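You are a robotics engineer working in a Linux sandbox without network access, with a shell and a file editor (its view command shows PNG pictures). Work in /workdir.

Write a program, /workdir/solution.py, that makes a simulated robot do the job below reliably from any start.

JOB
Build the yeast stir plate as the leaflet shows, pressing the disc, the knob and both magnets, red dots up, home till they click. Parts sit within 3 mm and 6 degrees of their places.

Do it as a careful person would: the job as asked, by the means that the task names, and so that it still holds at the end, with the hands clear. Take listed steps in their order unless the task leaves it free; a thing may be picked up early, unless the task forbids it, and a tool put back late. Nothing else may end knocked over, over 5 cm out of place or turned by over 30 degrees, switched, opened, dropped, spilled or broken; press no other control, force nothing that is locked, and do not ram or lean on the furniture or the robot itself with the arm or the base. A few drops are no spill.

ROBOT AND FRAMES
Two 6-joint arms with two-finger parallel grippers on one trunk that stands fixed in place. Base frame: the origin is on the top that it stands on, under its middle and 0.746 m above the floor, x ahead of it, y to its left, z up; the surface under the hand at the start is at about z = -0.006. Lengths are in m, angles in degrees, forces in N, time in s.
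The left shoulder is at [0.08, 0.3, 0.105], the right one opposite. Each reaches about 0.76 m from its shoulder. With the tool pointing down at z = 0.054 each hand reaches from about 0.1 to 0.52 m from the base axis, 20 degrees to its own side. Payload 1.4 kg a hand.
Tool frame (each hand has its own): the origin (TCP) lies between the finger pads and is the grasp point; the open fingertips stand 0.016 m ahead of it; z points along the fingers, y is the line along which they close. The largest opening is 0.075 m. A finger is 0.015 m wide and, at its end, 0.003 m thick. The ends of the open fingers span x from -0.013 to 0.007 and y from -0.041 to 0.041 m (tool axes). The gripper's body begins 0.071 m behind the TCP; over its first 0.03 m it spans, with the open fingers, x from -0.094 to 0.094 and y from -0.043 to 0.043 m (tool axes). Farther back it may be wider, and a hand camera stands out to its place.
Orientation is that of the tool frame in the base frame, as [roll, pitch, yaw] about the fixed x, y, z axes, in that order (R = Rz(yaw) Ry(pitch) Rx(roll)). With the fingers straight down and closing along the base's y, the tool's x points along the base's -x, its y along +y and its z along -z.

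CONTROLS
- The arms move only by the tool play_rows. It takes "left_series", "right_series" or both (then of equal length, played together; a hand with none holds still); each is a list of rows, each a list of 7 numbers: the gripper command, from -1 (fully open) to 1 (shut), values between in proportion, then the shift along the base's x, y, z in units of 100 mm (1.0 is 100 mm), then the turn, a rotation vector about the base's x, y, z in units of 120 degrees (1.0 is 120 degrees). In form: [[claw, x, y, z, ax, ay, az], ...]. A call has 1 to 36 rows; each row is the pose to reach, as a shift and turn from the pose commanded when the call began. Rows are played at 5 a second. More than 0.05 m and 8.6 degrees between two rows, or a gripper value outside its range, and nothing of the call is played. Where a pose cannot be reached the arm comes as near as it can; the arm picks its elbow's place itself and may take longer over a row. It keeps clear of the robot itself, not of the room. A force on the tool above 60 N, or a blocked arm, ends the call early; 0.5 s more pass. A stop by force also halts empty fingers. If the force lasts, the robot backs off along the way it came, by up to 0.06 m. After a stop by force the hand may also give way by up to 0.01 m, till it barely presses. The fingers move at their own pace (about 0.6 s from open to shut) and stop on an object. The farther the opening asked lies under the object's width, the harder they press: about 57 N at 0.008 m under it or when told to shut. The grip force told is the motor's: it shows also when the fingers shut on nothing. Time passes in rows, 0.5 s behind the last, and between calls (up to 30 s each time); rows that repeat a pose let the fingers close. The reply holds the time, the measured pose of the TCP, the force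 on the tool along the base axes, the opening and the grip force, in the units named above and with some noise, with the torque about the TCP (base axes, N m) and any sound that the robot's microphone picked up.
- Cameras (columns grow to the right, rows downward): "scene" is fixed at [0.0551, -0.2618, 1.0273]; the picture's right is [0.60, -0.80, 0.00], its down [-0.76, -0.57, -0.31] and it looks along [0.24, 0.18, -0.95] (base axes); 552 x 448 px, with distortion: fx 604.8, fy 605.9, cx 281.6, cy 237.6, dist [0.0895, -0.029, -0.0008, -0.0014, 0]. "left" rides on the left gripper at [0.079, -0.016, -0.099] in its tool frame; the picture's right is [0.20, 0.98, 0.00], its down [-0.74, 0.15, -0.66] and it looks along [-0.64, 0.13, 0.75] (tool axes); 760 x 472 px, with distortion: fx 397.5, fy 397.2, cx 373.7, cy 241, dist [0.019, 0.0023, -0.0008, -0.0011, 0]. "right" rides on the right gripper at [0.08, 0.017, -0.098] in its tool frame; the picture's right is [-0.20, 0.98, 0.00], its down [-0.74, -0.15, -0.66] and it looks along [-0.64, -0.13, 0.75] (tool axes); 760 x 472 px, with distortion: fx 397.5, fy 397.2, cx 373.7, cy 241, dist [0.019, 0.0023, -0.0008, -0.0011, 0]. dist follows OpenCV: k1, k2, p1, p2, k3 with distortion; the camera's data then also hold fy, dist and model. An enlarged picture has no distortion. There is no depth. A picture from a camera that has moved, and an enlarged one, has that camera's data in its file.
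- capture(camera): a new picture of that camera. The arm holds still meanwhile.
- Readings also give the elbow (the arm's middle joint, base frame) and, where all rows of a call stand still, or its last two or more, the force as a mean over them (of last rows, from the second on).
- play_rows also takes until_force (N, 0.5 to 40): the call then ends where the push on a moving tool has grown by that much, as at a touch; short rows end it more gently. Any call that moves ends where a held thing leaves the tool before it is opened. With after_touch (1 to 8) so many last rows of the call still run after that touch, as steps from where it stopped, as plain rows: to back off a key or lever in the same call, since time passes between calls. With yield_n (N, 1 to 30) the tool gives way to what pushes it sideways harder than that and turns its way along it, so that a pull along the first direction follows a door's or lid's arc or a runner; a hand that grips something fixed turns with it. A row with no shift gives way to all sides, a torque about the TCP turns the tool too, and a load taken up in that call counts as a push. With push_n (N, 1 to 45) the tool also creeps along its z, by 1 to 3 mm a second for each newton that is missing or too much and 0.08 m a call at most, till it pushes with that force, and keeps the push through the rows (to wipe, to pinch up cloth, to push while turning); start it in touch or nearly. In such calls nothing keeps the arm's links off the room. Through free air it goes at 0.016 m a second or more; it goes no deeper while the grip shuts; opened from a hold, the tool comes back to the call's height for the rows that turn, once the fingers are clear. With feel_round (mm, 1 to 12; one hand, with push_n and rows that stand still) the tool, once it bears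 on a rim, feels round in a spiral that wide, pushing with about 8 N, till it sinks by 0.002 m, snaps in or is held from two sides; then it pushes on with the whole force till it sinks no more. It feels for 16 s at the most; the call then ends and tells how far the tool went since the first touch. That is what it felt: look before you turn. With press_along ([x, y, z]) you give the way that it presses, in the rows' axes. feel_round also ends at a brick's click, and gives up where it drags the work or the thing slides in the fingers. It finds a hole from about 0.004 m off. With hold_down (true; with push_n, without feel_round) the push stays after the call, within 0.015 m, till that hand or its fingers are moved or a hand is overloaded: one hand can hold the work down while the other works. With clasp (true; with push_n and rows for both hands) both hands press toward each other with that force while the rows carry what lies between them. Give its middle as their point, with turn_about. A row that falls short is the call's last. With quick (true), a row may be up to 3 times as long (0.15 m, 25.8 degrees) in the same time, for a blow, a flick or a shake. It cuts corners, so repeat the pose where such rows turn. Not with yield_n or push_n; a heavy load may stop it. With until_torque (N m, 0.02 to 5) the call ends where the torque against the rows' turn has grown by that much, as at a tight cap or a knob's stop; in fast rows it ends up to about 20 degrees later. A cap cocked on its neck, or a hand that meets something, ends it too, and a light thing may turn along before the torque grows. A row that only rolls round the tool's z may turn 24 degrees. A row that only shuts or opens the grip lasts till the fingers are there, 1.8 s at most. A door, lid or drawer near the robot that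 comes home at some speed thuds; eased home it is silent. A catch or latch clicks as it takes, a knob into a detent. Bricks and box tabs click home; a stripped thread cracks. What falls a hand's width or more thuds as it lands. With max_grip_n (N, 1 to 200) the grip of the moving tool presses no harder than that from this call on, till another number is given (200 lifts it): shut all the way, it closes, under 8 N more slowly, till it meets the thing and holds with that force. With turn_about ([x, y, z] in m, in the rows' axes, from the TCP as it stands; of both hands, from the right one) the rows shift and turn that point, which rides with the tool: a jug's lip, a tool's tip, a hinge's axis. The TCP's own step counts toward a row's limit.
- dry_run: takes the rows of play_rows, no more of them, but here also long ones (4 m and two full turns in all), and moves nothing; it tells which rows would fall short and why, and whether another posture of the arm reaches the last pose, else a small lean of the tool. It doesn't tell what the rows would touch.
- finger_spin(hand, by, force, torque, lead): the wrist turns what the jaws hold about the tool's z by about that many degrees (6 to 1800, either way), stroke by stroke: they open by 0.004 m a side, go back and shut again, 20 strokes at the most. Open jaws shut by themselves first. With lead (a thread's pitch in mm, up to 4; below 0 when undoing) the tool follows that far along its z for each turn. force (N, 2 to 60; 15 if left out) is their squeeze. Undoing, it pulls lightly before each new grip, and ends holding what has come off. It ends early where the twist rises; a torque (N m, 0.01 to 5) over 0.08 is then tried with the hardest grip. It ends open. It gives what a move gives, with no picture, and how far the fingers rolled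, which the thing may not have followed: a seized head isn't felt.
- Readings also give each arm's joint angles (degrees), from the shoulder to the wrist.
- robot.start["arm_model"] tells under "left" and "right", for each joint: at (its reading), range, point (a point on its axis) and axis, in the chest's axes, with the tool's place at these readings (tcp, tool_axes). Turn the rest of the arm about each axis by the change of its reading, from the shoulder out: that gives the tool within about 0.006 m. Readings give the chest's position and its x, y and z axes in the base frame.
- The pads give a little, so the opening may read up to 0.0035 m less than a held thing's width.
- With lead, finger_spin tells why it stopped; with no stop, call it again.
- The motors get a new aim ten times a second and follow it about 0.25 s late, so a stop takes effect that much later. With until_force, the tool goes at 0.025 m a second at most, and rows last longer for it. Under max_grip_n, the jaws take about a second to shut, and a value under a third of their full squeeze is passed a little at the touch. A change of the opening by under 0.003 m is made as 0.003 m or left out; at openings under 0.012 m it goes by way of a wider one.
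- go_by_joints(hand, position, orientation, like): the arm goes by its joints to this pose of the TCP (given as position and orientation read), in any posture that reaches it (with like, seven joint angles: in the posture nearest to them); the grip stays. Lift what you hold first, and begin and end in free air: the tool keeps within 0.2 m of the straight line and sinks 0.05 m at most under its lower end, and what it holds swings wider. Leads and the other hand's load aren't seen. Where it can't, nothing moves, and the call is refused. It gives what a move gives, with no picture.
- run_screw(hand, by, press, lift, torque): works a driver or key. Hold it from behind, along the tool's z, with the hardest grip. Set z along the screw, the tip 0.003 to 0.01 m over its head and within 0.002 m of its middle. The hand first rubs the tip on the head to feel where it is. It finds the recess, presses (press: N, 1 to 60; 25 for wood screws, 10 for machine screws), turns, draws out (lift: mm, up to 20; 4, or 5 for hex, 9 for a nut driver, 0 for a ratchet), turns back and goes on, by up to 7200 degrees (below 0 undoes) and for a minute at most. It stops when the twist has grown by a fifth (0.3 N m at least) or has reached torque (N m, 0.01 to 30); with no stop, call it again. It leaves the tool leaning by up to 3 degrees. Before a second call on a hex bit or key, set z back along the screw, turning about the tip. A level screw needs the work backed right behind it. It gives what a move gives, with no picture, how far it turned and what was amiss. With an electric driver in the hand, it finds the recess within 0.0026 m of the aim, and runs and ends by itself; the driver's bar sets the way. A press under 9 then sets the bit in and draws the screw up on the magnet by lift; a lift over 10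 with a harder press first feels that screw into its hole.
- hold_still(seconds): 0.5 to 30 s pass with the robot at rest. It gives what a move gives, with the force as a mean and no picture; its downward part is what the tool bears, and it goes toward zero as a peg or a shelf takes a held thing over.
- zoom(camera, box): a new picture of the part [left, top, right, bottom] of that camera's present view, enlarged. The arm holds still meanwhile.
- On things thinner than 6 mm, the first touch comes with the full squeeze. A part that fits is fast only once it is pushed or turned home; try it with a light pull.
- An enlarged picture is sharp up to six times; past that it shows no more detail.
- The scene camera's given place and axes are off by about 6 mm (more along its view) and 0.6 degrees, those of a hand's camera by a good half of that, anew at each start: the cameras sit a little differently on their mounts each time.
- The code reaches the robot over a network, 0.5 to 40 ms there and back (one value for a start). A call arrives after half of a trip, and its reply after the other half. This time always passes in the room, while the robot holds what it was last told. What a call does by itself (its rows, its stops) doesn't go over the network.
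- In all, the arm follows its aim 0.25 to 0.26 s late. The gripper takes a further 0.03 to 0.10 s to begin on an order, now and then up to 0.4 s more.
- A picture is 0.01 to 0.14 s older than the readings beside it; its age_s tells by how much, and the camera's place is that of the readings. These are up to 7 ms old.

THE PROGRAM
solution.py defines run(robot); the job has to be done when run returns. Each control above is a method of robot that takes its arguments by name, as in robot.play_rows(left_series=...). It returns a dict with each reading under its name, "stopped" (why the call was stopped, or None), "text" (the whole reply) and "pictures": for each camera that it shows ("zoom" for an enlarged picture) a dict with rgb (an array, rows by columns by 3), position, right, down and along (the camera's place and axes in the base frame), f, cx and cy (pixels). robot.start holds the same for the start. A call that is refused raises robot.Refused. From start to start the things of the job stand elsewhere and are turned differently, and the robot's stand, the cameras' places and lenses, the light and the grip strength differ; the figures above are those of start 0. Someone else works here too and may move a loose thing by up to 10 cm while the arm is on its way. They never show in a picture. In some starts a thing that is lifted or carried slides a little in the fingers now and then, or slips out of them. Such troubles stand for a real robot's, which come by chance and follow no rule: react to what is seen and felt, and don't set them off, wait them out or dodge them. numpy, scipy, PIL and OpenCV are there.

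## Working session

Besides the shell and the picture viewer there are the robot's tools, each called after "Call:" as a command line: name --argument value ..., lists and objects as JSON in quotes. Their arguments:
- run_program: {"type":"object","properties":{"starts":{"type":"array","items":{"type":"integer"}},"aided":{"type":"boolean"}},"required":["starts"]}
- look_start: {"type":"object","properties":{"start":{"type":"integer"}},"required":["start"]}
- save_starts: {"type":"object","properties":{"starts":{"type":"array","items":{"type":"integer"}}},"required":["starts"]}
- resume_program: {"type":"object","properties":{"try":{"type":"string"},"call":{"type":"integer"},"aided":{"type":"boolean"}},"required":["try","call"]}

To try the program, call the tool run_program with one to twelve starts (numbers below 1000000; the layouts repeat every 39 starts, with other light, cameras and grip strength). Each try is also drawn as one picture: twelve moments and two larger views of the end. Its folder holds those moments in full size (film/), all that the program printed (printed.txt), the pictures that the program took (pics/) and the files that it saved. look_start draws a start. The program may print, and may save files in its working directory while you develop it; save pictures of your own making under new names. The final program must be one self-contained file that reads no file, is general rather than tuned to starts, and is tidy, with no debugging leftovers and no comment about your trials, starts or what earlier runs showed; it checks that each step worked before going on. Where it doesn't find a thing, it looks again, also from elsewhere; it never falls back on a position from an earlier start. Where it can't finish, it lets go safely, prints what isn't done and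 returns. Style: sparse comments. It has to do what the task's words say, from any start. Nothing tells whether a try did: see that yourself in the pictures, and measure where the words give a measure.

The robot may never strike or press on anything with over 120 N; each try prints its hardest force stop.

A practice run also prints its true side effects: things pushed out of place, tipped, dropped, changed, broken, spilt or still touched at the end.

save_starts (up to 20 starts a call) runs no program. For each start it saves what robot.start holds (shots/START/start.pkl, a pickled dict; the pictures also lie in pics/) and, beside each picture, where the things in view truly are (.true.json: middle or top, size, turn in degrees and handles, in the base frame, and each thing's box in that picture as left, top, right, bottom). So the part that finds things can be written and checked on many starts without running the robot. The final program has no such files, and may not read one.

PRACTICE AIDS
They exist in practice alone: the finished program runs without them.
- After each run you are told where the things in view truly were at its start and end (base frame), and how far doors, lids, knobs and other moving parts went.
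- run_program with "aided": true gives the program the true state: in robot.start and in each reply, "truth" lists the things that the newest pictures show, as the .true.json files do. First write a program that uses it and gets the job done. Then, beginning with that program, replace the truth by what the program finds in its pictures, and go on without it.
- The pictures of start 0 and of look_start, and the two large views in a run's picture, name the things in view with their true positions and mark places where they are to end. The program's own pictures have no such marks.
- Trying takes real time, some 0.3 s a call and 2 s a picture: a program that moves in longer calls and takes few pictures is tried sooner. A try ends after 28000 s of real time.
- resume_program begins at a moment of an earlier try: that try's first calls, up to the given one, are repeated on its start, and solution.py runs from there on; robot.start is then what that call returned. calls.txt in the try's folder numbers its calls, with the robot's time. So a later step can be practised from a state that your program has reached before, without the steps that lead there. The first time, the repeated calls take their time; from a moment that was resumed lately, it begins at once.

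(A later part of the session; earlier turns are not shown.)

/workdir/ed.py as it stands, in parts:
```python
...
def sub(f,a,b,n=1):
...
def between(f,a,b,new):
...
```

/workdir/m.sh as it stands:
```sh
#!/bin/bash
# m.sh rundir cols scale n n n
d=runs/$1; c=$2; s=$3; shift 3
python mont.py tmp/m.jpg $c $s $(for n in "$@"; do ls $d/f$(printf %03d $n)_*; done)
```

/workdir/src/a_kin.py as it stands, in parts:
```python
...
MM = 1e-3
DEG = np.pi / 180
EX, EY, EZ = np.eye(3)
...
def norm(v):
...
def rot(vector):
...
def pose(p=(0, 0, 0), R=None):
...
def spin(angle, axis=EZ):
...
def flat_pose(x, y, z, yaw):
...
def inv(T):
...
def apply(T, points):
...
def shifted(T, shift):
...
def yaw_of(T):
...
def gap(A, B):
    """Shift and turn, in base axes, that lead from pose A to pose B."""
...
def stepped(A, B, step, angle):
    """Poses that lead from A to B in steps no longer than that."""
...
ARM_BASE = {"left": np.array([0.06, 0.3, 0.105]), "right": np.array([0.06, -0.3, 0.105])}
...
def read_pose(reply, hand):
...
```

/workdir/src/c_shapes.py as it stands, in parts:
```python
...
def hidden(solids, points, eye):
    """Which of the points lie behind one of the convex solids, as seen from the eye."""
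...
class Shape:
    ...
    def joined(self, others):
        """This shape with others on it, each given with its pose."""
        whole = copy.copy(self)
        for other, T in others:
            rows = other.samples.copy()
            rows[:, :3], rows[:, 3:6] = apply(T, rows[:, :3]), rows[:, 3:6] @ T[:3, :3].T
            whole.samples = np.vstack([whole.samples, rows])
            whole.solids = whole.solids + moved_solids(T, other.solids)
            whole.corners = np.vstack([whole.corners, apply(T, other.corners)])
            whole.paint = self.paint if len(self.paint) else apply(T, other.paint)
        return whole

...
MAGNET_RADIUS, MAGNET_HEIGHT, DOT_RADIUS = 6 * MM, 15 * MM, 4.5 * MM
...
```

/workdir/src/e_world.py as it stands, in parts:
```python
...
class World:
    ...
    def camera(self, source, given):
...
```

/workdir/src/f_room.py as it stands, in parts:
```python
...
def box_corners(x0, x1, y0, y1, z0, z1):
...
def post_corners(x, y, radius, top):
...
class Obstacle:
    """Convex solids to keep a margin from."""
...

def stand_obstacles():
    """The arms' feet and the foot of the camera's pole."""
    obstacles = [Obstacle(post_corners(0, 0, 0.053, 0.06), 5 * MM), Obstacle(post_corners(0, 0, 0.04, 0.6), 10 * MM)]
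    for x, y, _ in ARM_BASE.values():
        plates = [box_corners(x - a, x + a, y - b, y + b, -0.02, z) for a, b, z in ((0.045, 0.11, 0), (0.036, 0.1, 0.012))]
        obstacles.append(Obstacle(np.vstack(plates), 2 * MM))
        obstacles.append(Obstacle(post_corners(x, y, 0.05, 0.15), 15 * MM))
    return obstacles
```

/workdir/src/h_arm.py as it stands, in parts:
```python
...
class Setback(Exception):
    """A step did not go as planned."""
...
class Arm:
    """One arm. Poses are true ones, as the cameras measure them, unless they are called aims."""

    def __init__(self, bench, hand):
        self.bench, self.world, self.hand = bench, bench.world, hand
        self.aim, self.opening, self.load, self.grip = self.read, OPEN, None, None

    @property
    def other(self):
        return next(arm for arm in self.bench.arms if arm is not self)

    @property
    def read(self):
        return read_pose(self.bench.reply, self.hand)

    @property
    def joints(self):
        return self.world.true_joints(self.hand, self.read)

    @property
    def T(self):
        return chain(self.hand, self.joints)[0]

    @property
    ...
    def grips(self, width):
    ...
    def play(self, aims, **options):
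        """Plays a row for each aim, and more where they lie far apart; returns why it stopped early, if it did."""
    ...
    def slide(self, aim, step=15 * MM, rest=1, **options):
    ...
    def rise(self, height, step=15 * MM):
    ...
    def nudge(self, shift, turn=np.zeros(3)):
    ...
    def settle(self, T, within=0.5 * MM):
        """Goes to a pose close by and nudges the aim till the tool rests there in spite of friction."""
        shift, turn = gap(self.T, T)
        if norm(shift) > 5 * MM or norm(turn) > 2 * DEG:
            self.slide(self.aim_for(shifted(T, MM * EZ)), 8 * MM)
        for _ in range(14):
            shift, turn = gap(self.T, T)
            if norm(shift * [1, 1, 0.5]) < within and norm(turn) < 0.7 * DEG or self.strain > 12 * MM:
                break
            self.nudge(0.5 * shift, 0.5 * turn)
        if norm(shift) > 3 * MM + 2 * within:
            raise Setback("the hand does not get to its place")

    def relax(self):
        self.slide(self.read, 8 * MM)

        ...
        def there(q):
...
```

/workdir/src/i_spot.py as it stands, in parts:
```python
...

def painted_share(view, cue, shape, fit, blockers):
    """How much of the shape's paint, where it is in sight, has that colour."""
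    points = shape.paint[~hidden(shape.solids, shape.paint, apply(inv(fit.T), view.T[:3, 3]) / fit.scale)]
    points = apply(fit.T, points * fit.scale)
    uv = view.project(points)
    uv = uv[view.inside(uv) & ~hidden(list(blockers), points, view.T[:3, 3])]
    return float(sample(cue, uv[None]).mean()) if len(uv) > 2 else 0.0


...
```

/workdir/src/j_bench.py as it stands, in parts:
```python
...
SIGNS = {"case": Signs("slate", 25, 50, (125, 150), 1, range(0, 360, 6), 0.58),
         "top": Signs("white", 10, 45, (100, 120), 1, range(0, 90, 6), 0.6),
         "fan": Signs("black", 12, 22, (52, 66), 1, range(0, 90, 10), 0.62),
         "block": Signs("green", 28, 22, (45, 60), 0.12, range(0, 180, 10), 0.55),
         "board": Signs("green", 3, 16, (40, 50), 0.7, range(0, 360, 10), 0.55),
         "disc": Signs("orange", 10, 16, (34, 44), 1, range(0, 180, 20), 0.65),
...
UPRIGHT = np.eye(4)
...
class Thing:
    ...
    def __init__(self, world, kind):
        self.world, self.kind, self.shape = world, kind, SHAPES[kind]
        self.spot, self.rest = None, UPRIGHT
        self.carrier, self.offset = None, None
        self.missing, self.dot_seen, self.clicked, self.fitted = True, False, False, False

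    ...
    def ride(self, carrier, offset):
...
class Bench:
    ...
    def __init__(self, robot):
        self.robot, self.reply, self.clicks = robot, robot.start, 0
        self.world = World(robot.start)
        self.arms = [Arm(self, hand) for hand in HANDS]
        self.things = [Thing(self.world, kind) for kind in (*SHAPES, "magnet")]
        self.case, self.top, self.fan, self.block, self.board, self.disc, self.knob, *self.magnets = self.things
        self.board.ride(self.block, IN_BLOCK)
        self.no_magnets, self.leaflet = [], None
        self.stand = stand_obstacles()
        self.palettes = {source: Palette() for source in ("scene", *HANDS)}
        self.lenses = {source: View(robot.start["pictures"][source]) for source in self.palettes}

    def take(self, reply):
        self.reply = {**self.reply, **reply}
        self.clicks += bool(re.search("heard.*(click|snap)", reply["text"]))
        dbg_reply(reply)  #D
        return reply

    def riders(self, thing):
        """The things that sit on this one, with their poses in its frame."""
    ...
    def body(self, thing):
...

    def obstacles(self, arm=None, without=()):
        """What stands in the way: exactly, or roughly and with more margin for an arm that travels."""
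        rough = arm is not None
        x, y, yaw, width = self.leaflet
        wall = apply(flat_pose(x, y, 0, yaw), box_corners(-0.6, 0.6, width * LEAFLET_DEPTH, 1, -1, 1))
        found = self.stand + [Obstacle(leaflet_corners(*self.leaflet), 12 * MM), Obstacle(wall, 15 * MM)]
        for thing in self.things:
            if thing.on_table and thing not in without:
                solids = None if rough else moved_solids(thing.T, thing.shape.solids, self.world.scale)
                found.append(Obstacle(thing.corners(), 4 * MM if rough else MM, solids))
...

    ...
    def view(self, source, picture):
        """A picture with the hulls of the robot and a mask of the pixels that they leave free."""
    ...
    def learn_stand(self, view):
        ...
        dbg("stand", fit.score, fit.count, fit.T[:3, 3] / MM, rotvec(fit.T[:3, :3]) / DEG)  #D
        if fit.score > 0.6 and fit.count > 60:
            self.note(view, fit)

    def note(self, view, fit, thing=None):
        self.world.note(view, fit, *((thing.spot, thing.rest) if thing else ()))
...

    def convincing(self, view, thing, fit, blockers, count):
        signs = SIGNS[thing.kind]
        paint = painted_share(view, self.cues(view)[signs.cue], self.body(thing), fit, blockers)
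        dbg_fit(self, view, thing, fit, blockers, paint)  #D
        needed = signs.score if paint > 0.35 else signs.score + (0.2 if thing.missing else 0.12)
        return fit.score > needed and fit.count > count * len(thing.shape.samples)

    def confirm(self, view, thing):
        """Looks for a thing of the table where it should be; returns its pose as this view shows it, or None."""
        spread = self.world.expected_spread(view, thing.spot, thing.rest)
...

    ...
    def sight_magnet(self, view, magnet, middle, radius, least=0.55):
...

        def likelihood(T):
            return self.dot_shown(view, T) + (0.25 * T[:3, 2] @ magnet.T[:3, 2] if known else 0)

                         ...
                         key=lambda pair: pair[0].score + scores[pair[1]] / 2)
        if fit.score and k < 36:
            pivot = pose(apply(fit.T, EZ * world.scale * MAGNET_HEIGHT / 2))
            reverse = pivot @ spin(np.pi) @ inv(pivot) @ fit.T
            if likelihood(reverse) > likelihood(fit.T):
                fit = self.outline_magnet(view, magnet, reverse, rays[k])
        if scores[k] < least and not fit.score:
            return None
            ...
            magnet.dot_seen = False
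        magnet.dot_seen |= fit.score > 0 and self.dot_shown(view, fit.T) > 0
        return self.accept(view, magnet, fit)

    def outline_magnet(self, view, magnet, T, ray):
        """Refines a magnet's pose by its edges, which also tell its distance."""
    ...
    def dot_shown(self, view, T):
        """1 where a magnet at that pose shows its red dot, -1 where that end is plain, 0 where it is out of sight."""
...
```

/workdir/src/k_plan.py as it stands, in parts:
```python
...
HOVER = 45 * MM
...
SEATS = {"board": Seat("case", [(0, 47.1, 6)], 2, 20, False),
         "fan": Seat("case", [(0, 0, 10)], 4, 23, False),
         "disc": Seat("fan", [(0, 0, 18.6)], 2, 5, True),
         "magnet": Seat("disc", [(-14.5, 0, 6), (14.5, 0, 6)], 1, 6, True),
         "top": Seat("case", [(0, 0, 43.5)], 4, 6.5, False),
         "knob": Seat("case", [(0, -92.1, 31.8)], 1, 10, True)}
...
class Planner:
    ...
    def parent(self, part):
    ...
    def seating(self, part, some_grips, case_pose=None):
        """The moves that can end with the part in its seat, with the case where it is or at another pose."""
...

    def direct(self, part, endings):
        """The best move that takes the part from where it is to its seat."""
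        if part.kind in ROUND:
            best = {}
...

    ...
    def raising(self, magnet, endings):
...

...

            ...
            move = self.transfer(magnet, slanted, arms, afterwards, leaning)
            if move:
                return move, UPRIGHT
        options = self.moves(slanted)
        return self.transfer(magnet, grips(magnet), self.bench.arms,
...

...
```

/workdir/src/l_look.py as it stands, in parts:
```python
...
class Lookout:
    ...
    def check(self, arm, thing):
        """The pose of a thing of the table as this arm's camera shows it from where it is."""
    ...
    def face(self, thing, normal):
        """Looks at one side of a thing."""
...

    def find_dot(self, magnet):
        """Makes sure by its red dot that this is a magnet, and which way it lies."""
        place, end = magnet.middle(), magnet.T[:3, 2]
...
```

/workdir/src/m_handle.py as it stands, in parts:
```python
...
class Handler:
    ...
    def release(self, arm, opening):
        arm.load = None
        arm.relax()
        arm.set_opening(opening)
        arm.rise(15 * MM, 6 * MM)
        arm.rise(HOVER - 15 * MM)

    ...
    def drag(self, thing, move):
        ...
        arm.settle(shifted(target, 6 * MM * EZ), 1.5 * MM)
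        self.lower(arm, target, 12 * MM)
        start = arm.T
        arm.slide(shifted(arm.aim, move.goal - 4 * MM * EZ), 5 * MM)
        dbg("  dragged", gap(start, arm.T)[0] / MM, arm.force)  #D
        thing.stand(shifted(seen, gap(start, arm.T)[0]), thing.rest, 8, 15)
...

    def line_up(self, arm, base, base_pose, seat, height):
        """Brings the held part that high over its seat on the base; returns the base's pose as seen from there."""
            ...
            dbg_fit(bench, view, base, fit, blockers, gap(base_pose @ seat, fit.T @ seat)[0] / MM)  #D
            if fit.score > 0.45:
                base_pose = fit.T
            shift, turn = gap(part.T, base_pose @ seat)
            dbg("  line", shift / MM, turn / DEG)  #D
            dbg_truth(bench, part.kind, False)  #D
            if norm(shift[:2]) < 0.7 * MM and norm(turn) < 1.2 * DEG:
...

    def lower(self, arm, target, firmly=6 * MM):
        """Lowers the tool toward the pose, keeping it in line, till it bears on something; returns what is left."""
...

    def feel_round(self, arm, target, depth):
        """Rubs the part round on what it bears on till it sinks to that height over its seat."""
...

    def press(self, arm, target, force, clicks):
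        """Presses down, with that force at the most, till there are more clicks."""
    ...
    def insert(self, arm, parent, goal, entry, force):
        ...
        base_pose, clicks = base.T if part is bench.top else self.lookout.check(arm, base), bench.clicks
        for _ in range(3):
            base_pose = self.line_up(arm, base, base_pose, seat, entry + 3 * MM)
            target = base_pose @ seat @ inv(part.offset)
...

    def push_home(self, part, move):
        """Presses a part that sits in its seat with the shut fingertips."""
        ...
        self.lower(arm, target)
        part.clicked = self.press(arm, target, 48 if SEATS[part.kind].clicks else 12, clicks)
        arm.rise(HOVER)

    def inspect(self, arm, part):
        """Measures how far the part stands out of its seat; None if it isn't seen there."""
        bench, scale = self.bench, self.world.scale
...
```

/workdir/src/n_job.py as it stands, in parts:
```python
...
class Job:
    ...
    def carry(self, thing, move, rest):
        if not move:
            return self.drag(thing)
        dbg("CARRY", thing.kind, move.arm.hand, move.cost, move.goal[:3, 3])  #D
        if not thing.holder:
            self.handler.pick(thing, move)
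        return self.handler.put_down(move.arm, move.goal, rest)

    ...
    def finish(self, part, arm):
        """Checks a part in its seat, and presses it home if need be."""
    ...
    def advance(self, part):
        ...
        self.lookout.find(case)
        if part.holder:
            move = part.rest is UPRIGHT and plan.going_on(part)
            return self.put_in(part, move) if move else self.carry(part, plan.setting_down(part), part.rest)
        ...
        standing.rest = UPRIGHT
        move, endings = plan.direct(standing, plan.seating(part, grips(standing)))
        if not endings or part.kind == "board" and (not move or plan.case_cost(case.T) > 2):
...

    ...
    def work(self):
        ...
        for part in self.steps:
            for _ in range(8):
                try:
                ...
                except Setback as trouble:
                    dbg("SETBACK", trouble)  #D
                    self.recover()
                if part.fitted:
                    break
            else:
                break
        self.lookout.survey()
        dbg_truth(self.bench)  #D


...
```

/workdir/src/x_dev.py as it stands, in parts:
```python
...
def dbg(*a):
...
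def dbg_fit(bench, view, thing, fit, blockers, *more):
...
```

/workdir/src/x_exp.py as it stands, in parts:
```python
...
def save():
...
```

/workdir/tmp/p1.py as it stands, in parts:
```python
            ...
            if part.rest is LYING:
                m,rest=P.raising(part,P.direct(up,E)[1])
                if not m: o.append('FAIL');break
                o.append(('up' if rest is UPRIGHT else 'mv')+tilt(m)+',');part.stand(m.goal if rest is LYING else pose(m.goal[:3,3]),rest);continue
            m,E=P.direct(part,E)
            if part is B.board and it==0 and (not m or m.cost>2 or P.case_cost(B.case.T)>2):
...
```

```bash
cd /workdir && ls runs/028_start6/pics | tail -42 | tr '\n' ' '; ls runs/028_start6/film; grep -E "^ *(49[89]|50[0-3]|51[6-9]|52[0-4])\b" runs/028_start6/calls.txt | cut -c1-160; grep " state " runs/028_start6/out.txt | tail -9 | grep -o "^[0-9]*\|knob[^ ]*" | tr '\n' ' '
```

```text
645_zoom.json 645_zoom.png 660_zoom.json 660_zoom.png 661_zoom.json 661_zoom.png 662_right.json 662_right.png 664_zoom.json 664_zoom.png 678_zoom.json 678_zoom.png 679_zoom.json 679_zoom.png 680_right.json 680_right.png 682_zoom.json 682_zoom.png 695_zoom.json 695_zoom.png 696_zoom.json 696_zoom.png 697_right.json 697_right.png 699_zoom.json 699_zoom.png 700_zoom.json 700_zoom.png 701_zoom.json 701_zoom.png 702_zoom.json 702_zoom.png 703_zoom.json 703_zoom.png 704_zoom.json 704_zoom.png 705_zoom.json 705_zoom.png 706_zoom.json 706_zoom.png 707_zoom.json 707_zoom.png 00_0s.png
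01_26s.png
02_56s.png
03_92s.png
04_131s.png
05_189s.png
06_239s.png
07_337s.png
08_466s.png
09_609s.png
10_677s.png
11_784s.png
498 582.1 s zoom
499 587.1 s play_rows
500 587.1 s zoom
501 589.2 s play_rows
502 590.3 s play_rows
503 591.1 s play_rows
516 602.5 s play_rows
517 603.4 s play_rows
518 609.2 s play_rows
519 610.1 s play_rows
520 611.4 s play_rows
521 613.1 s play_rows
522 613.1 s zoom
523 613.3 s zoom
524 613.4 s capture
528 knob(-2,-11,0) 548 knob?(-117,-41,-0) 560 knob(-11,-5,0) 576 knob(-13,-7,0) 595 knob(-13,-7,-0) 613 knob(-11,-7,-0) 630 knob(-12,-6,-0) 647 knob(-11,-8,0) 657 knob(-10,-5,-0) 
```

```bash
cd /workdir && cat exp.sh && cat > tmp/exp_run.py <<'EOF'

def run(robot):
    from PIL import Image
    r = robot.hold_still(seconds=0.5)
    T = read_pose(r, "right"); print(T, r["right_joint angles"], r["right_force"])
    def shot(n):
        p = robot.capture(camera="right"); Image.fromarray(p["pictures"]["right"]["rgb"]).save(f"h{n}.png")
        print([(t["name"], t["centre"], t["foot_top_z"]) for t in p.get("truth", []) if "knob" in t["name"]])
    shot(0)
    for n in (1, 2, 3):
        r = robot.play_rows(right_series=[[1, 0, 0, -0.03 * k, 0, 0, 0] for k in (1, 2, 2, 2)])
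        print(r["right_position"], r["right_force"]); shot(n)
EOF
./exp.sh
```

```text
#!/bin/bash
cat src/[a-w]_*.py ${1:-tmp/exp_run.py} src/x_dev.py > solution.py; python -m py_compile solution.py
```

Call:
resume_program --try "028_start6" --call 517 --aided true

```text
start 6: the program ran to its end; ended at 609 s after 8 calls; force stops 0; side effects: sp knob is still touched; picture: runs/029_start6/film.png
truly, at the start (base frame, m): stir plate case middle [0.452, -0.162, 0.014], turned 152.0 degrees; speed board middle [0.374, 0.064, 0.014], turned -43.0 degrees; fan middle [0.173, 0.022, 0.002], turned -131.0 degrees; stir plate top middle [0.59, 0.017, 0.0], turned 98.0 degrees; magnet disc middle [0.287, -0.029, -0.004], turned 35.0 degrees; magnet middle [0.243, 0.12, -0.004], turned 143.0 degrees; magnet middle [0.314, -0.094, -0.004], turned 87.0 degrees; speed knob middle [0.784, -0.123, 0.0], turned -27.0 degrees; leaflet middle [0.51, 0.273, 0.118], turned -22.0 degrees; slotted block middle [0.374, 0.064, -0.002], turned -43.0 degrees
truly, at the end (base frame, m): stir plate case middle [0.452, -0.162, 0.014], turned 152.0 degrees; speed board middle [0.42, -0.222, 0.014], turned -28.0 degrees; stir plate top middle [0.441, -0.182, 0.042], turned 62.0 degrees; speed knob middle [0.789, -0.122, 0.0], turned -27.0 degrees; leaflet middle [0.51, 0.273, 0.118], turned -22.0 degrees; dried wort tub middle [-0.128, 0.451, 0.065], turned -11.0 degrees; slotted block middle [0.374, 0.064, -0.002], turned -43.0 degrees
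[[-0.25  0.41  0.88  0.77]
 [ 0.97  0.1   0.23 -0.13]
 [ 0.01  0.91 -0.42  0.04]
 [ 0.    0.    0.    1.  ]] [8.4, 72.2, 0.0, 42.3, 0.6, 84.3, 87.7] [-2.2, -0.9, 0.3]
[('speed knob', [0.784, -0.123, 0.0], [-0.009, 0.009])]
[0.7756, -0.1328, 0.0368] [-0.2, 0.6, 1.1]
[('speed knob', [0.785, -0.123, 0.0], [-0.009, 0.009])]
[0.7769, -0.1327, 0.0366] [-3.0, -0.3, 1.1]
[('speed knob', [0.787, -0.122, 0.0], [-0.009, 0.009])]
[0.7787, -0.1326, 0.0359] [-2.8, 0.2, 1.3]
[('speed knob', [0.789, -0.122, 0.0], [-0.009, 0.009])]
```

```bash
cd /workdir && python mont.py tmp/m.jpg 2 0.8 runs/029_start6/h0.png runs/029_start6/h3.png
```

```text
(no output)
```

View /workdir/tmp/m.jpg

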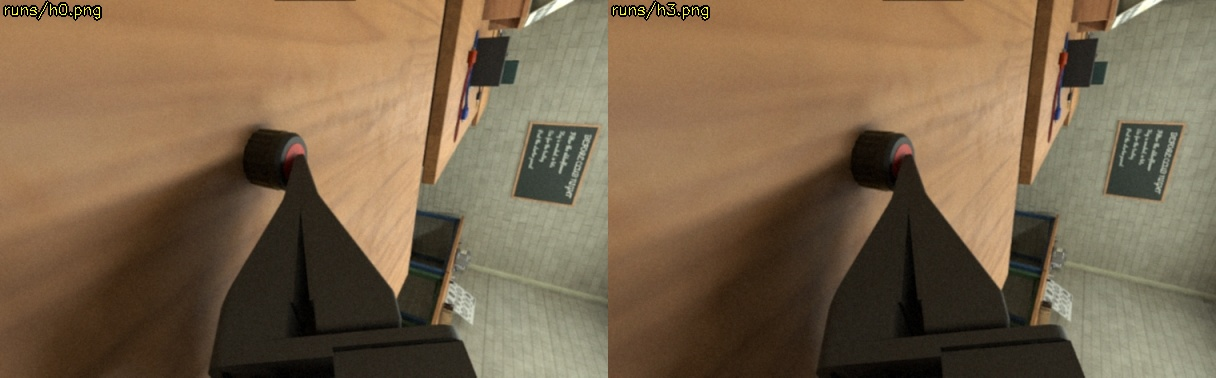

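```bash
cd /workdir && grep -h -A1 "held.* top" runs/02[0-8]_*/out.txt | grep "fit.*case" | sed 's/\[ */[/g; s/  */ /g' | cut -d' ' -f3- ; n=$(ls runs/028_start6/pics/*_zoom.png | awk -F/ '{print $NF}' | awk -F_ '$1>=415 && $1<=445' | tr '\n' ' '); echo $n; ./m.sh 028_start6 3 1 137 140 142
```

```text
f158 case 0.82 n87 [-0.14 -0.12 -0.18]
f129 case 0.57 n54 [0.53 -0.39 0.31]
f131 case 0.50 n49 [0.45 -0.22 0.21]
f137 case 0.75 n91 [-0.09 1.17 -0.38]
f139 case 0.75 n89 [0.15 -1.06 0.08]
f141 case 0.77 n94 [-0.42 0.73 0.03]
f115 case 0.73 n79 [-0.05 1.53 0.57]
f117 case 0.74 n77 [1.09 -0.25 0.18]
f119 case 0.77 n82 [0.15 -0.34 0.21]
f149 case 0.58 n96 [0.57 0.31 0.14]
f137 case 0.35 n48 [1.55 1.22 0.81]
f139 case 0.40 n47 [1.39 1.15 0.71]
f156 case 0.85 n88 [-0.18 -1.29 -0.75]
f158 case 0.86 n90 [-0.03 -0.45 -0.06]
416_zoom.png 433_zoom.png 441_zoom.png
```

View /workdir/tmp/m.jpg

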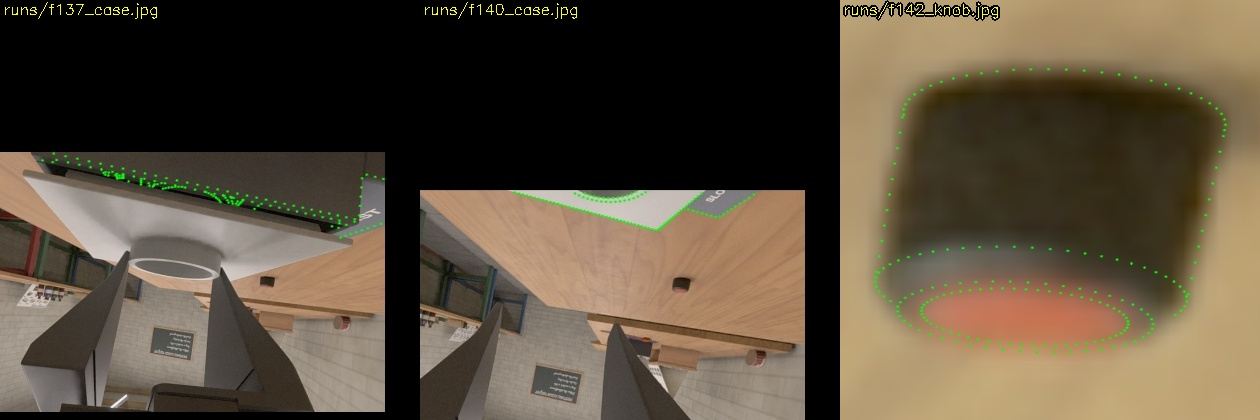

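```bash
cd /workdir && cat > tmp/e1.py <<'EOF'
from ed import *
# magnet verified by either end
for f in ('j_bench.py','l_look.py','n_job.py'): sub(f,'dot_seen','end_seen',0)
sub('j_bench.py','''        if fit.score and k < 36:
            pivot = pose(apply(fit.T, EZ * world.scale * MAGNET_HEIGHT / 2))
            reverse = pivot @ spin(np.pi) @ inv(pivot) @ fit.T
            if likelihood(reverse) > likelihood(fit.T):
                fit = self.outline_magnet(view, magnet, reverse, rays[k])
''','''        if fit.score and k < 36 and likelihood(reversed_pose(fit.T)) > likelihood(fit.T):
            fit = self.outline_magnet(view, magnet, reversed_pose(fit.T), rays[k])
''')
sub('j_bench.py','''        def likelihood(T):''','''        def reversed_pose(T):
            pivot = pose(apply(T, EZ * world.scale * MAGNET_HEIGHT / 2))
            return pivot @ spin(np.pi) @ inv(pivot) @ T

        def likelihood(T):''')
sub('j_bench.py','fit.score > 0 and self.dot_shown(view, fit.T) > 0','fit.score > 0 and self.dot_shown(view, fit.T) > min(self.dot_shown(view, reversed_pose(fit.T)), 0)')
sub('l_look.py','''    def find_dot(self, magnet):
        """Makes sure by its red dot that this is a magnet, and which way it lies."""''','''    def find_dot(self, magnet):
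        """Makes sure by one of its ends that this is a magnet, and which way it lies."""''')
# convincing
between('j_bench.py','    def convincing(','    def confirm(','''    def convincing(self, view, thing, fit, blockers, count):
        signs, cues = SIGNS[thing.kind], self.cues(view)
        paint = max(painted_share(view, cues[SIGNS[member.kind].cue], self.body(thing), apply(T, member.shape.paint), fit, blockers)
                    for member, T in [(thing, UPRIGHT)] + self.riders(thing))
        dbg_fit(self, view, thing, fit, blockers, paint)  #D
        needed = signs.score if paint > 0.35 else signs.score + (0.2 if thing.missing else 0.12)
        return fit.score > needed and fit.count > count * min(len(thing.shape.samples), 700)

''')
sub('i_spot.py','''def painted_share(view, cue, shape, fit, blockers):
    """How much of the shape's paint, where it is in sight, has that colour."""
    points = shape.paint[~hidden(shape.solids, shape.paint, apply(inv(fit.T), view.T[:3, 3]) / fit.scale)]''','''def painted_share(view, cue, shape, points, fit, blockers):
    """How many of these points of the shape, where they are in sight, have that colour."""
    points = points[~hidden(shape.solids, points, apply(inv(fit.T), view.T[:3, 3]) / fit.scale)]''')
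sub('c_shapes.py','''            whole.paint = self.paint if len(self.paint) else apply(T, other.paint)
''','')
# clicks
sub('j_bench.py','''        self.clicks += bool(re.search("heard.*(click|snap)", reply["text"]))
''','''        heard = "".join(re.findall("heard.*", reply["text"]))
        self.clicks += len(re.findall("click|snap", heard)) - heard.count("pop")
''')
# stand follows the scene camera
sub('j_bench.py','''        self.stand = stand_obstacles()
''','''        self.stand_seen = None
''')
sub('j_bench.py','''    def obstacles(self''','''    @property
    def stand(self):
        """The robot's feet, placed among the things as the scene camera shows them."""
        if self.stand_seen is None:
            return stand_obstacles(UPRIGHT)
        T = self.world.camera("scene", self.lenses["scene"].T) @ self.stand_seen
        return stand_obstacles(flat_pose(*T[:2, 3], self.world.table + 6 * MM, yaw_of(T)))

    def obstacles(self''')
sub('j_bench.py','''        if fit.score > 0.6 and fit.count > 60:
            self.note(view, fit)
''','''        if fit.score > 0.6 and fit.count > 60:
            self.note(view, fit)
            self.stand_seen = inv(view.T)
''')
between('f_room.py','def stand_obstacles',None,'''def stand_obstacles(T):
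    """The arms' feet and the camera's pole."""
    pieces = [(post_corners(0, 0, 0.053, 0.06), 5), (post_corners(0, 0, 0.04, 0.6), 10)]
    for x, y, _ in ARM_BASE.values():
        plates = [box_corners(x - a, x + a, y - b, y + b, -0.02, z) for a, b, z in ((0.045, 0.11, 0), (0.036, 0.1, 0.012))]
        pieces += [(np.vstack(plates), 1), (post_corners(x, y, 0.05, 0.15), 15)]
    return [Obstacle(apply(T, corners), margin * MM) for corners, margin in pieces]
''')
# endings
sub('k_plan.py','''    def direct(self, part, endings):
        """The best move that takes the part from where it is to its seat."""
''','''    def direct(self, part):
        """The best move that takes the part from where it is to its seat, and all that can end there."""
        endings = self.seating(part, grips(part))
        endings = [move for move in endings if abs(move.grip.G[2, 0]) < 0.5 or part.kind == "board"] or endings
''')
sub('n_job.py','plan.direct(standing, plan.seating(part, grips(standing)))','plan.direct(standing)')
# lowering
sub('h_arm.py','''    @property
    def strain(self):''','''    @property
    def stretch(self):
        """How far out the hand is, against a middling reach; the arm is the softer for it."""
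        return max(norm((self.T[:3, 3] - ARM_BASE[self.hand])[:2]) / 0.34, 1)

    @property
    def strain(self):''')
between('m_handle.py','    def lower(','    def feel_round(','''    def lower(self, arm, target, firmly=6 * MM, mouth=np.inf):
        """Lowers the tool toward the pose till it bears on something, with most care above the mouth; returns what is left."""
        held_up, target = 0.0, pose(target[:3, 3], arm.T[:3, :3])
        while held_up < firmly * arm.stretch and arm.T[2, 3] > target[2, 3] - 3 * MM * arm.stretch:
            (shift, turn), before = gap(arm.T, target), arm.T[2, 3]
            step, gain = (1.2 * MM, 0.7) if -shift[2] > mouth else (2 * MM, 0.4 * (held_up < 3 * MM))
            arm.nudge(gain * shift * [1, 1, 0] - step * EZ, gain * turn)
            held_up = max(held_up + 0.9 * step - (before - arm.T[2, 3]), 0)
            dbg("    low", gap(target, arm.T)[0] / MM, held_up / MM, arm.force)  #D
        dbg("  lowered", gap(target, arm.T)[0] / MM, arm.force)  #D
        return arm.T[2, 3] - target[2, 3]

''')
between('m_handle.py','        for _ in range(3):\n            base_pose = self.line_up','    def push_home','''        mouth = entry - 3.3 * MM
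        for _ in range(3):
            base_pose = self.line_up(arm, base, base_pose, seat, entry + 3 * MM)
            target = shifted(arm.T, gap(part.T, base_pose @ seat)[0])
            left = self.lower(arm, target, mouth=mouth)
            if left > mouth and bench.clicks == clicks and self.feel_round(arm, target, left - 2 * MM):
                left = self.lower(arm, pose([*arm.T[:2, 3], target[2, 3]]))
            if left < mouth or bench.clicks > clicks:
                break
            arm.relax()
        else:
            raise Setback(f"the {part.kind} does not go in")
        self.press(arm, target, force, clicks)
        part.ride(parent, goal)
        self.release(arm, arm.grip.width + 5 * MM)
        part.clicked = bench.clicks > clicks

''')
sub('m_handle.py','''        arm.relax()
        return self.bench.clicks > clicks
''','')
sub('m_handle.py','''        part.clicked = self.press(arm, target, 48 if SEATS[part.kind].clicks else 12, clicks)
        arm.rise(HOVER)
''','''        self.press(arm, target, 48 if SEATS[part.kind].clicks else 12, clicks)
        arm.relax()
        arm.rise(HOVER)
        part.clicked = self.bench.clicks > clicks
''')
sub('m_handle.py','''        arm.load = None
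        arm.relax()
''','''        arm.load = None
        arm.relax(2 * MM)
''')
sub('h_arm.py','''    def relax(self):
        self.slide(self.read, 8 * MM)''','''    def relax(self, sunk=0.0):
        self.slide(shifted(self.read, -sunk * EZ), 8 * MM)''')
sub('m_handle.py','''            if fit.score > 0.45:
                base_pose = fit.T
''','''            if fit.score > 0.45:
                base_pose = fit.T
            elif not part.setbacks:
                raise Setback(f"the {base.kind} is not clearly seen")
''')
sub('j_bench.py','''        self.carrier, self.offset = None, None
''','''        self.carrier, self.offset, self.setbacks = None, None, 0
''')
sub('m_handle.py','''        self.lower(arm, target, 12 * MM)
        start = arm.T
        arm.slide(shifted(arm.aim, move.goal - 4 * MM * EZ), 5 * MM)
''','''        self.lower(arm, target, mouth=-np.inf)
        start = arm.T
        shift, turn = gap(arm.read, shifted(arm.aim, -4 * MM * arm.stretch ** 2 * EZ))
        arm.play([pose(aim[:3, 3] + shift, rot(turn) @ aim[:3, :3])
                  for aim in map(arm.aim_for, [start] * 2 + stepped(start, shifted(start, move.goal), 5 * MM, DEG))])
''')
sub('n_job.py','''        if part.holder:
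            move = part.rest''','''        if part.carrier is plan.parent(part):
            return self.finish(part, self.lookout.face(part, EZ))
        if part.holder:
            move = part.rest''')
sub('n_job.py','''                    dbg("SETBACK", trouble)  #D
''','''                    dbg("SETBACK", trouble)  #D
                    part.setbacks += 1
''')
sub('n_job.py','for _ in range(8):','for _ in range(14):')
sub('n_job.py','''                if part.fitted:
                    break
            else:
                break
''','''                if part.fitted or part.setbacks > 4:
                    break
            if not part.fitted:
                break
''')
sub('l_look.py','''        if move:
            self.check(move.arm, thing.root)
''','''        if not move:
            raise Setback(f"no camera gets a look at the {thing.kind}")
        self.check(move.arm, thing.root)
        return move.arm
''')
EOF
PYTHONPATH=. python tmp/e1.py && ./build.sh dev && sed -i 's/P.direct(up,E)/P.direct(up)/; s/P.direct(part,E)/P.direct(part)/' tmp/p1.py
```

```text
2505 solution.py
```

Call:
run_program --starts '[2,6,8,18]' --aided true

```text
start 2: the program ran to its end; ended at 737 s after 669 calls; force stops 0; side effects: none; picture: runs/030_start2/film.png
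truly, at the start (base frame, m): stir plate case middle [0.228, -0.035, 0.018], turned 138.0 degrees; speed board middle [0.409, 0.071, 0.017], turned -87.0 degrees; fan middle [0.427, -0.13, 0.005], turned 1.0 degrees; stir plate top middle [0.197, -0.263, 0.004], turned -174.0 degrees; magnet disc middle [0.183, 0.168, 0.0], turned 77.0 degrees; magnet middle [0.115, 0.2, 0.0], turned -170.0 degrees; magnet middle [0.312, 0.22, 0.0], turned -87.0 degrees; speed knob middle [0.399, -0.285, 0.003], turned 144.0 degrees; slotted block middle [0.409, 0.071, 0.002], turned -87.0 degrees; leaflet middle [0.64, 0.009, 0.122], turned -90.0 degrees
truly, at the end (base frame, m): stir plate case middle [0.228, -0.035, 0.018], turned 138.0 degrees; fan middle [0.211, -0.053, 0.015], turned -42.0 degrees; stir plate top middle [0.212, -0.052, 0.045], turned -132.0 degrees; magnet disc middle [0.211, -0.053, 0.027], turned 137.0 degrees; magnet middle [0.221, -0.062, 0.034], turned -135.0 degrees; magnet middle [0.201, -0.044, 0.034], turned 49.0 degrees; speed knob middle [0.271, 0.011, 0.032], turned -175.0 degrees; slotted block middle [0.409, 0.071, 0.002], turned -87.0 degrees

start 6: the program crashed; ended at 522 s after 470 calls; force stops 0; side effects: stir plate leaflet is still touched; picture: runs/030_start6/film.png
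truly, at the start (base frame, m): stir plate case middle [0.452, -0.162, 0.014], turned 152.0 degrees; speed board middle [0.374, 0.064, 0.014], turned -43.0 degrees; fan middle [0.173, 0.022, 0.002], turned -131.0 degrees; stir plate top middle [0.59, 0.017, 0.0], turned 98.0 degrees; magnet disc middle [0.287, -0.029, -0.004], turned 35.0 degrees; magnet middle [0.243, 0.12, -0.004], turned 143.0 degrees; magnet middle [0.314, -0.094, -0.004], turned 87.0 degrees; speed knob middle [0.784, -0.123, 0.0], turned -27.0 degrees; leaflet middle [0.51, 0.273, 0.118], turned -22.0 degrees; slotted block middle [0.374, 0.064, -0.002], turned -43.0 degrees
truly, at the end (base frame, m): stir plate case middle [0.451, -0.163, 0.014], turned 152.0 degrees; speed board middle [0.418, -0.223, 0.014], turned -28.0 degrees; fan middle [0.441, -0.184, 0.011], turned -118.0 degrees; stir plate top middle [0.578, -0.088, 0.035], turned 46.0 degrees; magnet disc middle [0.441, -0.184, 0.023], turned 151.0 degrees; magnet middle [0.428, -0.178, 0.031], turned -93.0 degrees; magnet middle [0.453, -0.191, 0.031], turned -154.0 degrees; speed knob middle [0.784, -0.123, 0.0], turned -27.0 degrees; leaflet middle [0.611, 0.019, 0.118], turned -44.0 degrees; slotted block middle [0.373, 0.039, -0.002], turned -32.0 degrees
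Traceback (most recent call last):
  File "solution.py", line 2408, in work
    self.advance(part)
    ~~~~~~~~~~~~^^^^^^
  File "solution.py", line 2393, in advance
    self.carry(part, plan.handing_over(part, endings), UPRIGHT)
    ~~~~~~~~~~^^^^^^^^^^^^^^^^^^^^^^^^^^^^^^^^^^^^^^^^^^^^^^^^^
  File "solution.py", line 2339, in carry
    self.handler.pick(thing, move)
    ~~~~~~~~~~~~~~~~~^^^^^^^^^^^^^
  File "solution.py", line 2132, in pick
    seen = self.level(root, self.lookout.check(arm, root))
                            ~~~~~~~~~~~~~~~~~~^^^^^^^^^^^
  File "solution.py", line 2089, in check
    raise (Setback if thing.missing else Replan)(f"the {thing.kind} is not where it was")
<run_path>.Setback: the top is not where it was

During handling of the above exception, another exception occurred:

Traceback (most recent call last):
  File "solution.py", line 2502, in run
    try: _run(Spy(robot))
         ~~~~^^^^^^^^^^^^
  File "solution.py", line 2424, in run
    Job(robot).work()
    ~~~~~~~~~~~~~~~^^
  File "solution.py", line 2414, in work
    self.recover()
    ~~~~~~~~~~~~^^
  File "solution.py", line 2401, in recover
    self.lookout.survey()
    ~~~~~~~~~~~~~~~~~~~^^
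  File "solution.py", line 2022, in survey
    self.clear_view()
    ~~~~~~~~~~~~~~~^^
  File "solution.py", line 2027, in clear_view
    arm.park()
    ~~~~~~~~^^
  File "solution.py", line 1144, in park
    self.follow(chain(self.hand, q)[0], self.opening)
    ~~~~~~~~~~~^^^^^^^^^^^^^^^^^^^^^^^^^^^^^^^^^^^^^^
  File "solution.py", line 1117, in follow
    steps = self.route(T, max(opening, self.width))
  File "solution.py", line 1113, in route
    raise Setback("no free way for the arm")
<run_path>.Setback: no free way for the arm

start 8: the program ran to its end; ended at 379 s after 289 calls; force stops 0; side effects: none; picture: runs/030_start8/film.png
truly, at the start (base frame, m): stir plate case middle [0.441, 0.363, 0.022], turned 45.0 degrees; speed board middle [0.606, 0.175, 0.021], turned -164.0 degrees; fan middle [0.624, 0.427, 0.008], turned -103.0 degrees; stir plate top middle [0.223, 0.167, 0.006], turned 166.0 degrees; magnet disc middle [0.437, 0.106, 0.002], turned -130.0 degrees; magnet middle [0.574, 0.231, 0.002], turned 53.0 degrees; magnet middle [0.526, 0.191, 0.002], turned -139.0 degrees; speed knob middle [0.392, 0.182, 0.006], turned -151.0 degrees; slotted block middle [0.606, 0.175, 0.004], turned -164.0 degrees; leaflet middle [0.558, -0.108, 0.128], turned -143.0 degrees
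truly, at the end (base frame, m): stir plate case middle [0.441, 0.363, 0.022], turned 45.0 degrees; speed board middle [0.39, 0.417, 0.021], turned -135.0 degrees; fan middle [0.416, 0.376, 0.027], turned 45.0 degrees; stir plate top middle [0.223, 0.167, 0.006], turned 166.0 degrees; magnet disc middle [0.437, 0.106, 0.002], turned -130.0 degrees; magnet middle [0.574, 0.231, 0.002], turned 53.0 degrees; magnet middle [0.526, 0.191, 0.002], turned -139.0 degrees; speed knob middle [0.392, 0.182, 0.006], turned -151.0 degrees; leaflet middle [0.558, -0.108, 0.128], turned -143.0 degrees

start 18: the program ran to its end; ended at 831 s after 722 calls; force stops 0; side effects: none; picture: runs/030_start18/film.png
truly, at the start (base frame, m): stir plate case middle [0.489, 0.08, 0.02], turned 10.0 degrees; speed board middle [0.342, 0.041, 0.019], turned -16.0 degrees; fan middle [0.31, -0.095, 0.006], turned -117.0 degrees; stir plate top middle [0.68, -0.094, 0.004], turned 77.0 degrees; magnet disc middle [0.225, 0.118, 0.0], turned -31.0 degrees; magnet middle [0.471, -0.059, 0.0], turned 7.0 degrees; magnet middle [0.215, -0.12, 0.0], turned 106.0 degrees; speed knob middle [0.727, 0.043, 0.003], turned -145.0 degrees; slotted block middle [0.342, 0.041, 0.002], turned -16.0 degrees; leaflet middle [0.576, 0.346, 0.117], turned 1.0 degrees
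truly, at the end (base frame, m): stir plate case middle [0.386, 0.138, 0.02], turned 70.0 degrees; speed board middle [0.315, 0.164, 0.019], turned -110.0 degrees; fan middle [0.362, 0.147, 0.016], turned -111.0 degrees; stir plate top middle [0.362, 0.147, 0.05], turned 69.0 degrees; magnet middle [0.356, 0.133, 0.037], turned 69.0 degrees; magnet middle [0.367, 0.161, 0.037], turned -2.0 degrees; speed knob middle [0.452, 0.113, 0.035], turned -60.0 degrees; slotted block middle [0.342, 0.041, 0.002], turned -16.0 degrees; leaflet middle [0.576, 0.346, 0.117], turned 1.0 degrees
```

```bash
cd /workdir && N=1500 ./s.sh 030
```

```text
== runs/030_start18
37:carry case-l; 63:board-l; ok; 127:fan-l; ok; 187:disc-l; ok; 237:carry magnet-r; 268:magnet-l; ok; 325:carry magnet-r; 363:magnet-l; ok; 403:DRAG top right 4.688 [-0.12 -0.03 0.]; 435:REPLAN the top is not where it was; 435:DRAG top right 4.467 [-0.12 -0.03 0.]; 462:REPLAN the top is not where it was; 462:carry top-r; 503:top-l; ok; 547:DRAG knob left 6.365 [-0.12 0.03 0.]; 576:carry knob-l; 604:knob-l; ok; ok; 722:END cpu 72.992
== runs/030_start2
37:board-l; ok; 104:fan-r; ok; 156:disc-l; ok; 193:carry magnet-l; 221:magnet-l; ok; 278:DRAG magnet left 1.855 [0.05 -0.09 0.]; 302:REPLAN the magnet is not where it was; 304:magnet-l; ok; 349:top-r; 368:SETBACK the case is not clearly seen; 380:top-r; 512:SETBACK the top does not go in; 524:top-r; ok; 600:knob-r; SEATED knob [-1. -0.23 1.31] [0.53 -0.71 0.] True; 669:END cpu 62.064
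== runs/030_start6
37:board-r; ok; 118:fan-r; ok; 182:disc-r; ok; 233:carry magnet-l; 237:SETBACK the magnet is not where it was; 251:carry magnet-l; 276:magnet-r; ok; 337:carry magnet-r; 377:carry magnet-r; 404:magnet-r; ok; 452:carry top-l; 453:SETBACK no free way for the arm; 464:carry top-l; 468:SETBACK the top is not where it was
== runs/030_start8
37:board-l; ok; 106:DRAG fan left 2.778 [-0.1 0.06 0.]; 130:fan-l; 143:TEXT ['stopped in row 11 (left hand): the held thing left the tool; the commanded pose is now the measured one; 143:SETBACK the arm was stopped on its way; 174:SETBACK the fan is not to be found; 205:SETBACK the fan is not to be found; 236:SETBACK the fan is not to be found; 267:SETBACK the fan is not to be found; 289:END cpu 104.387
```

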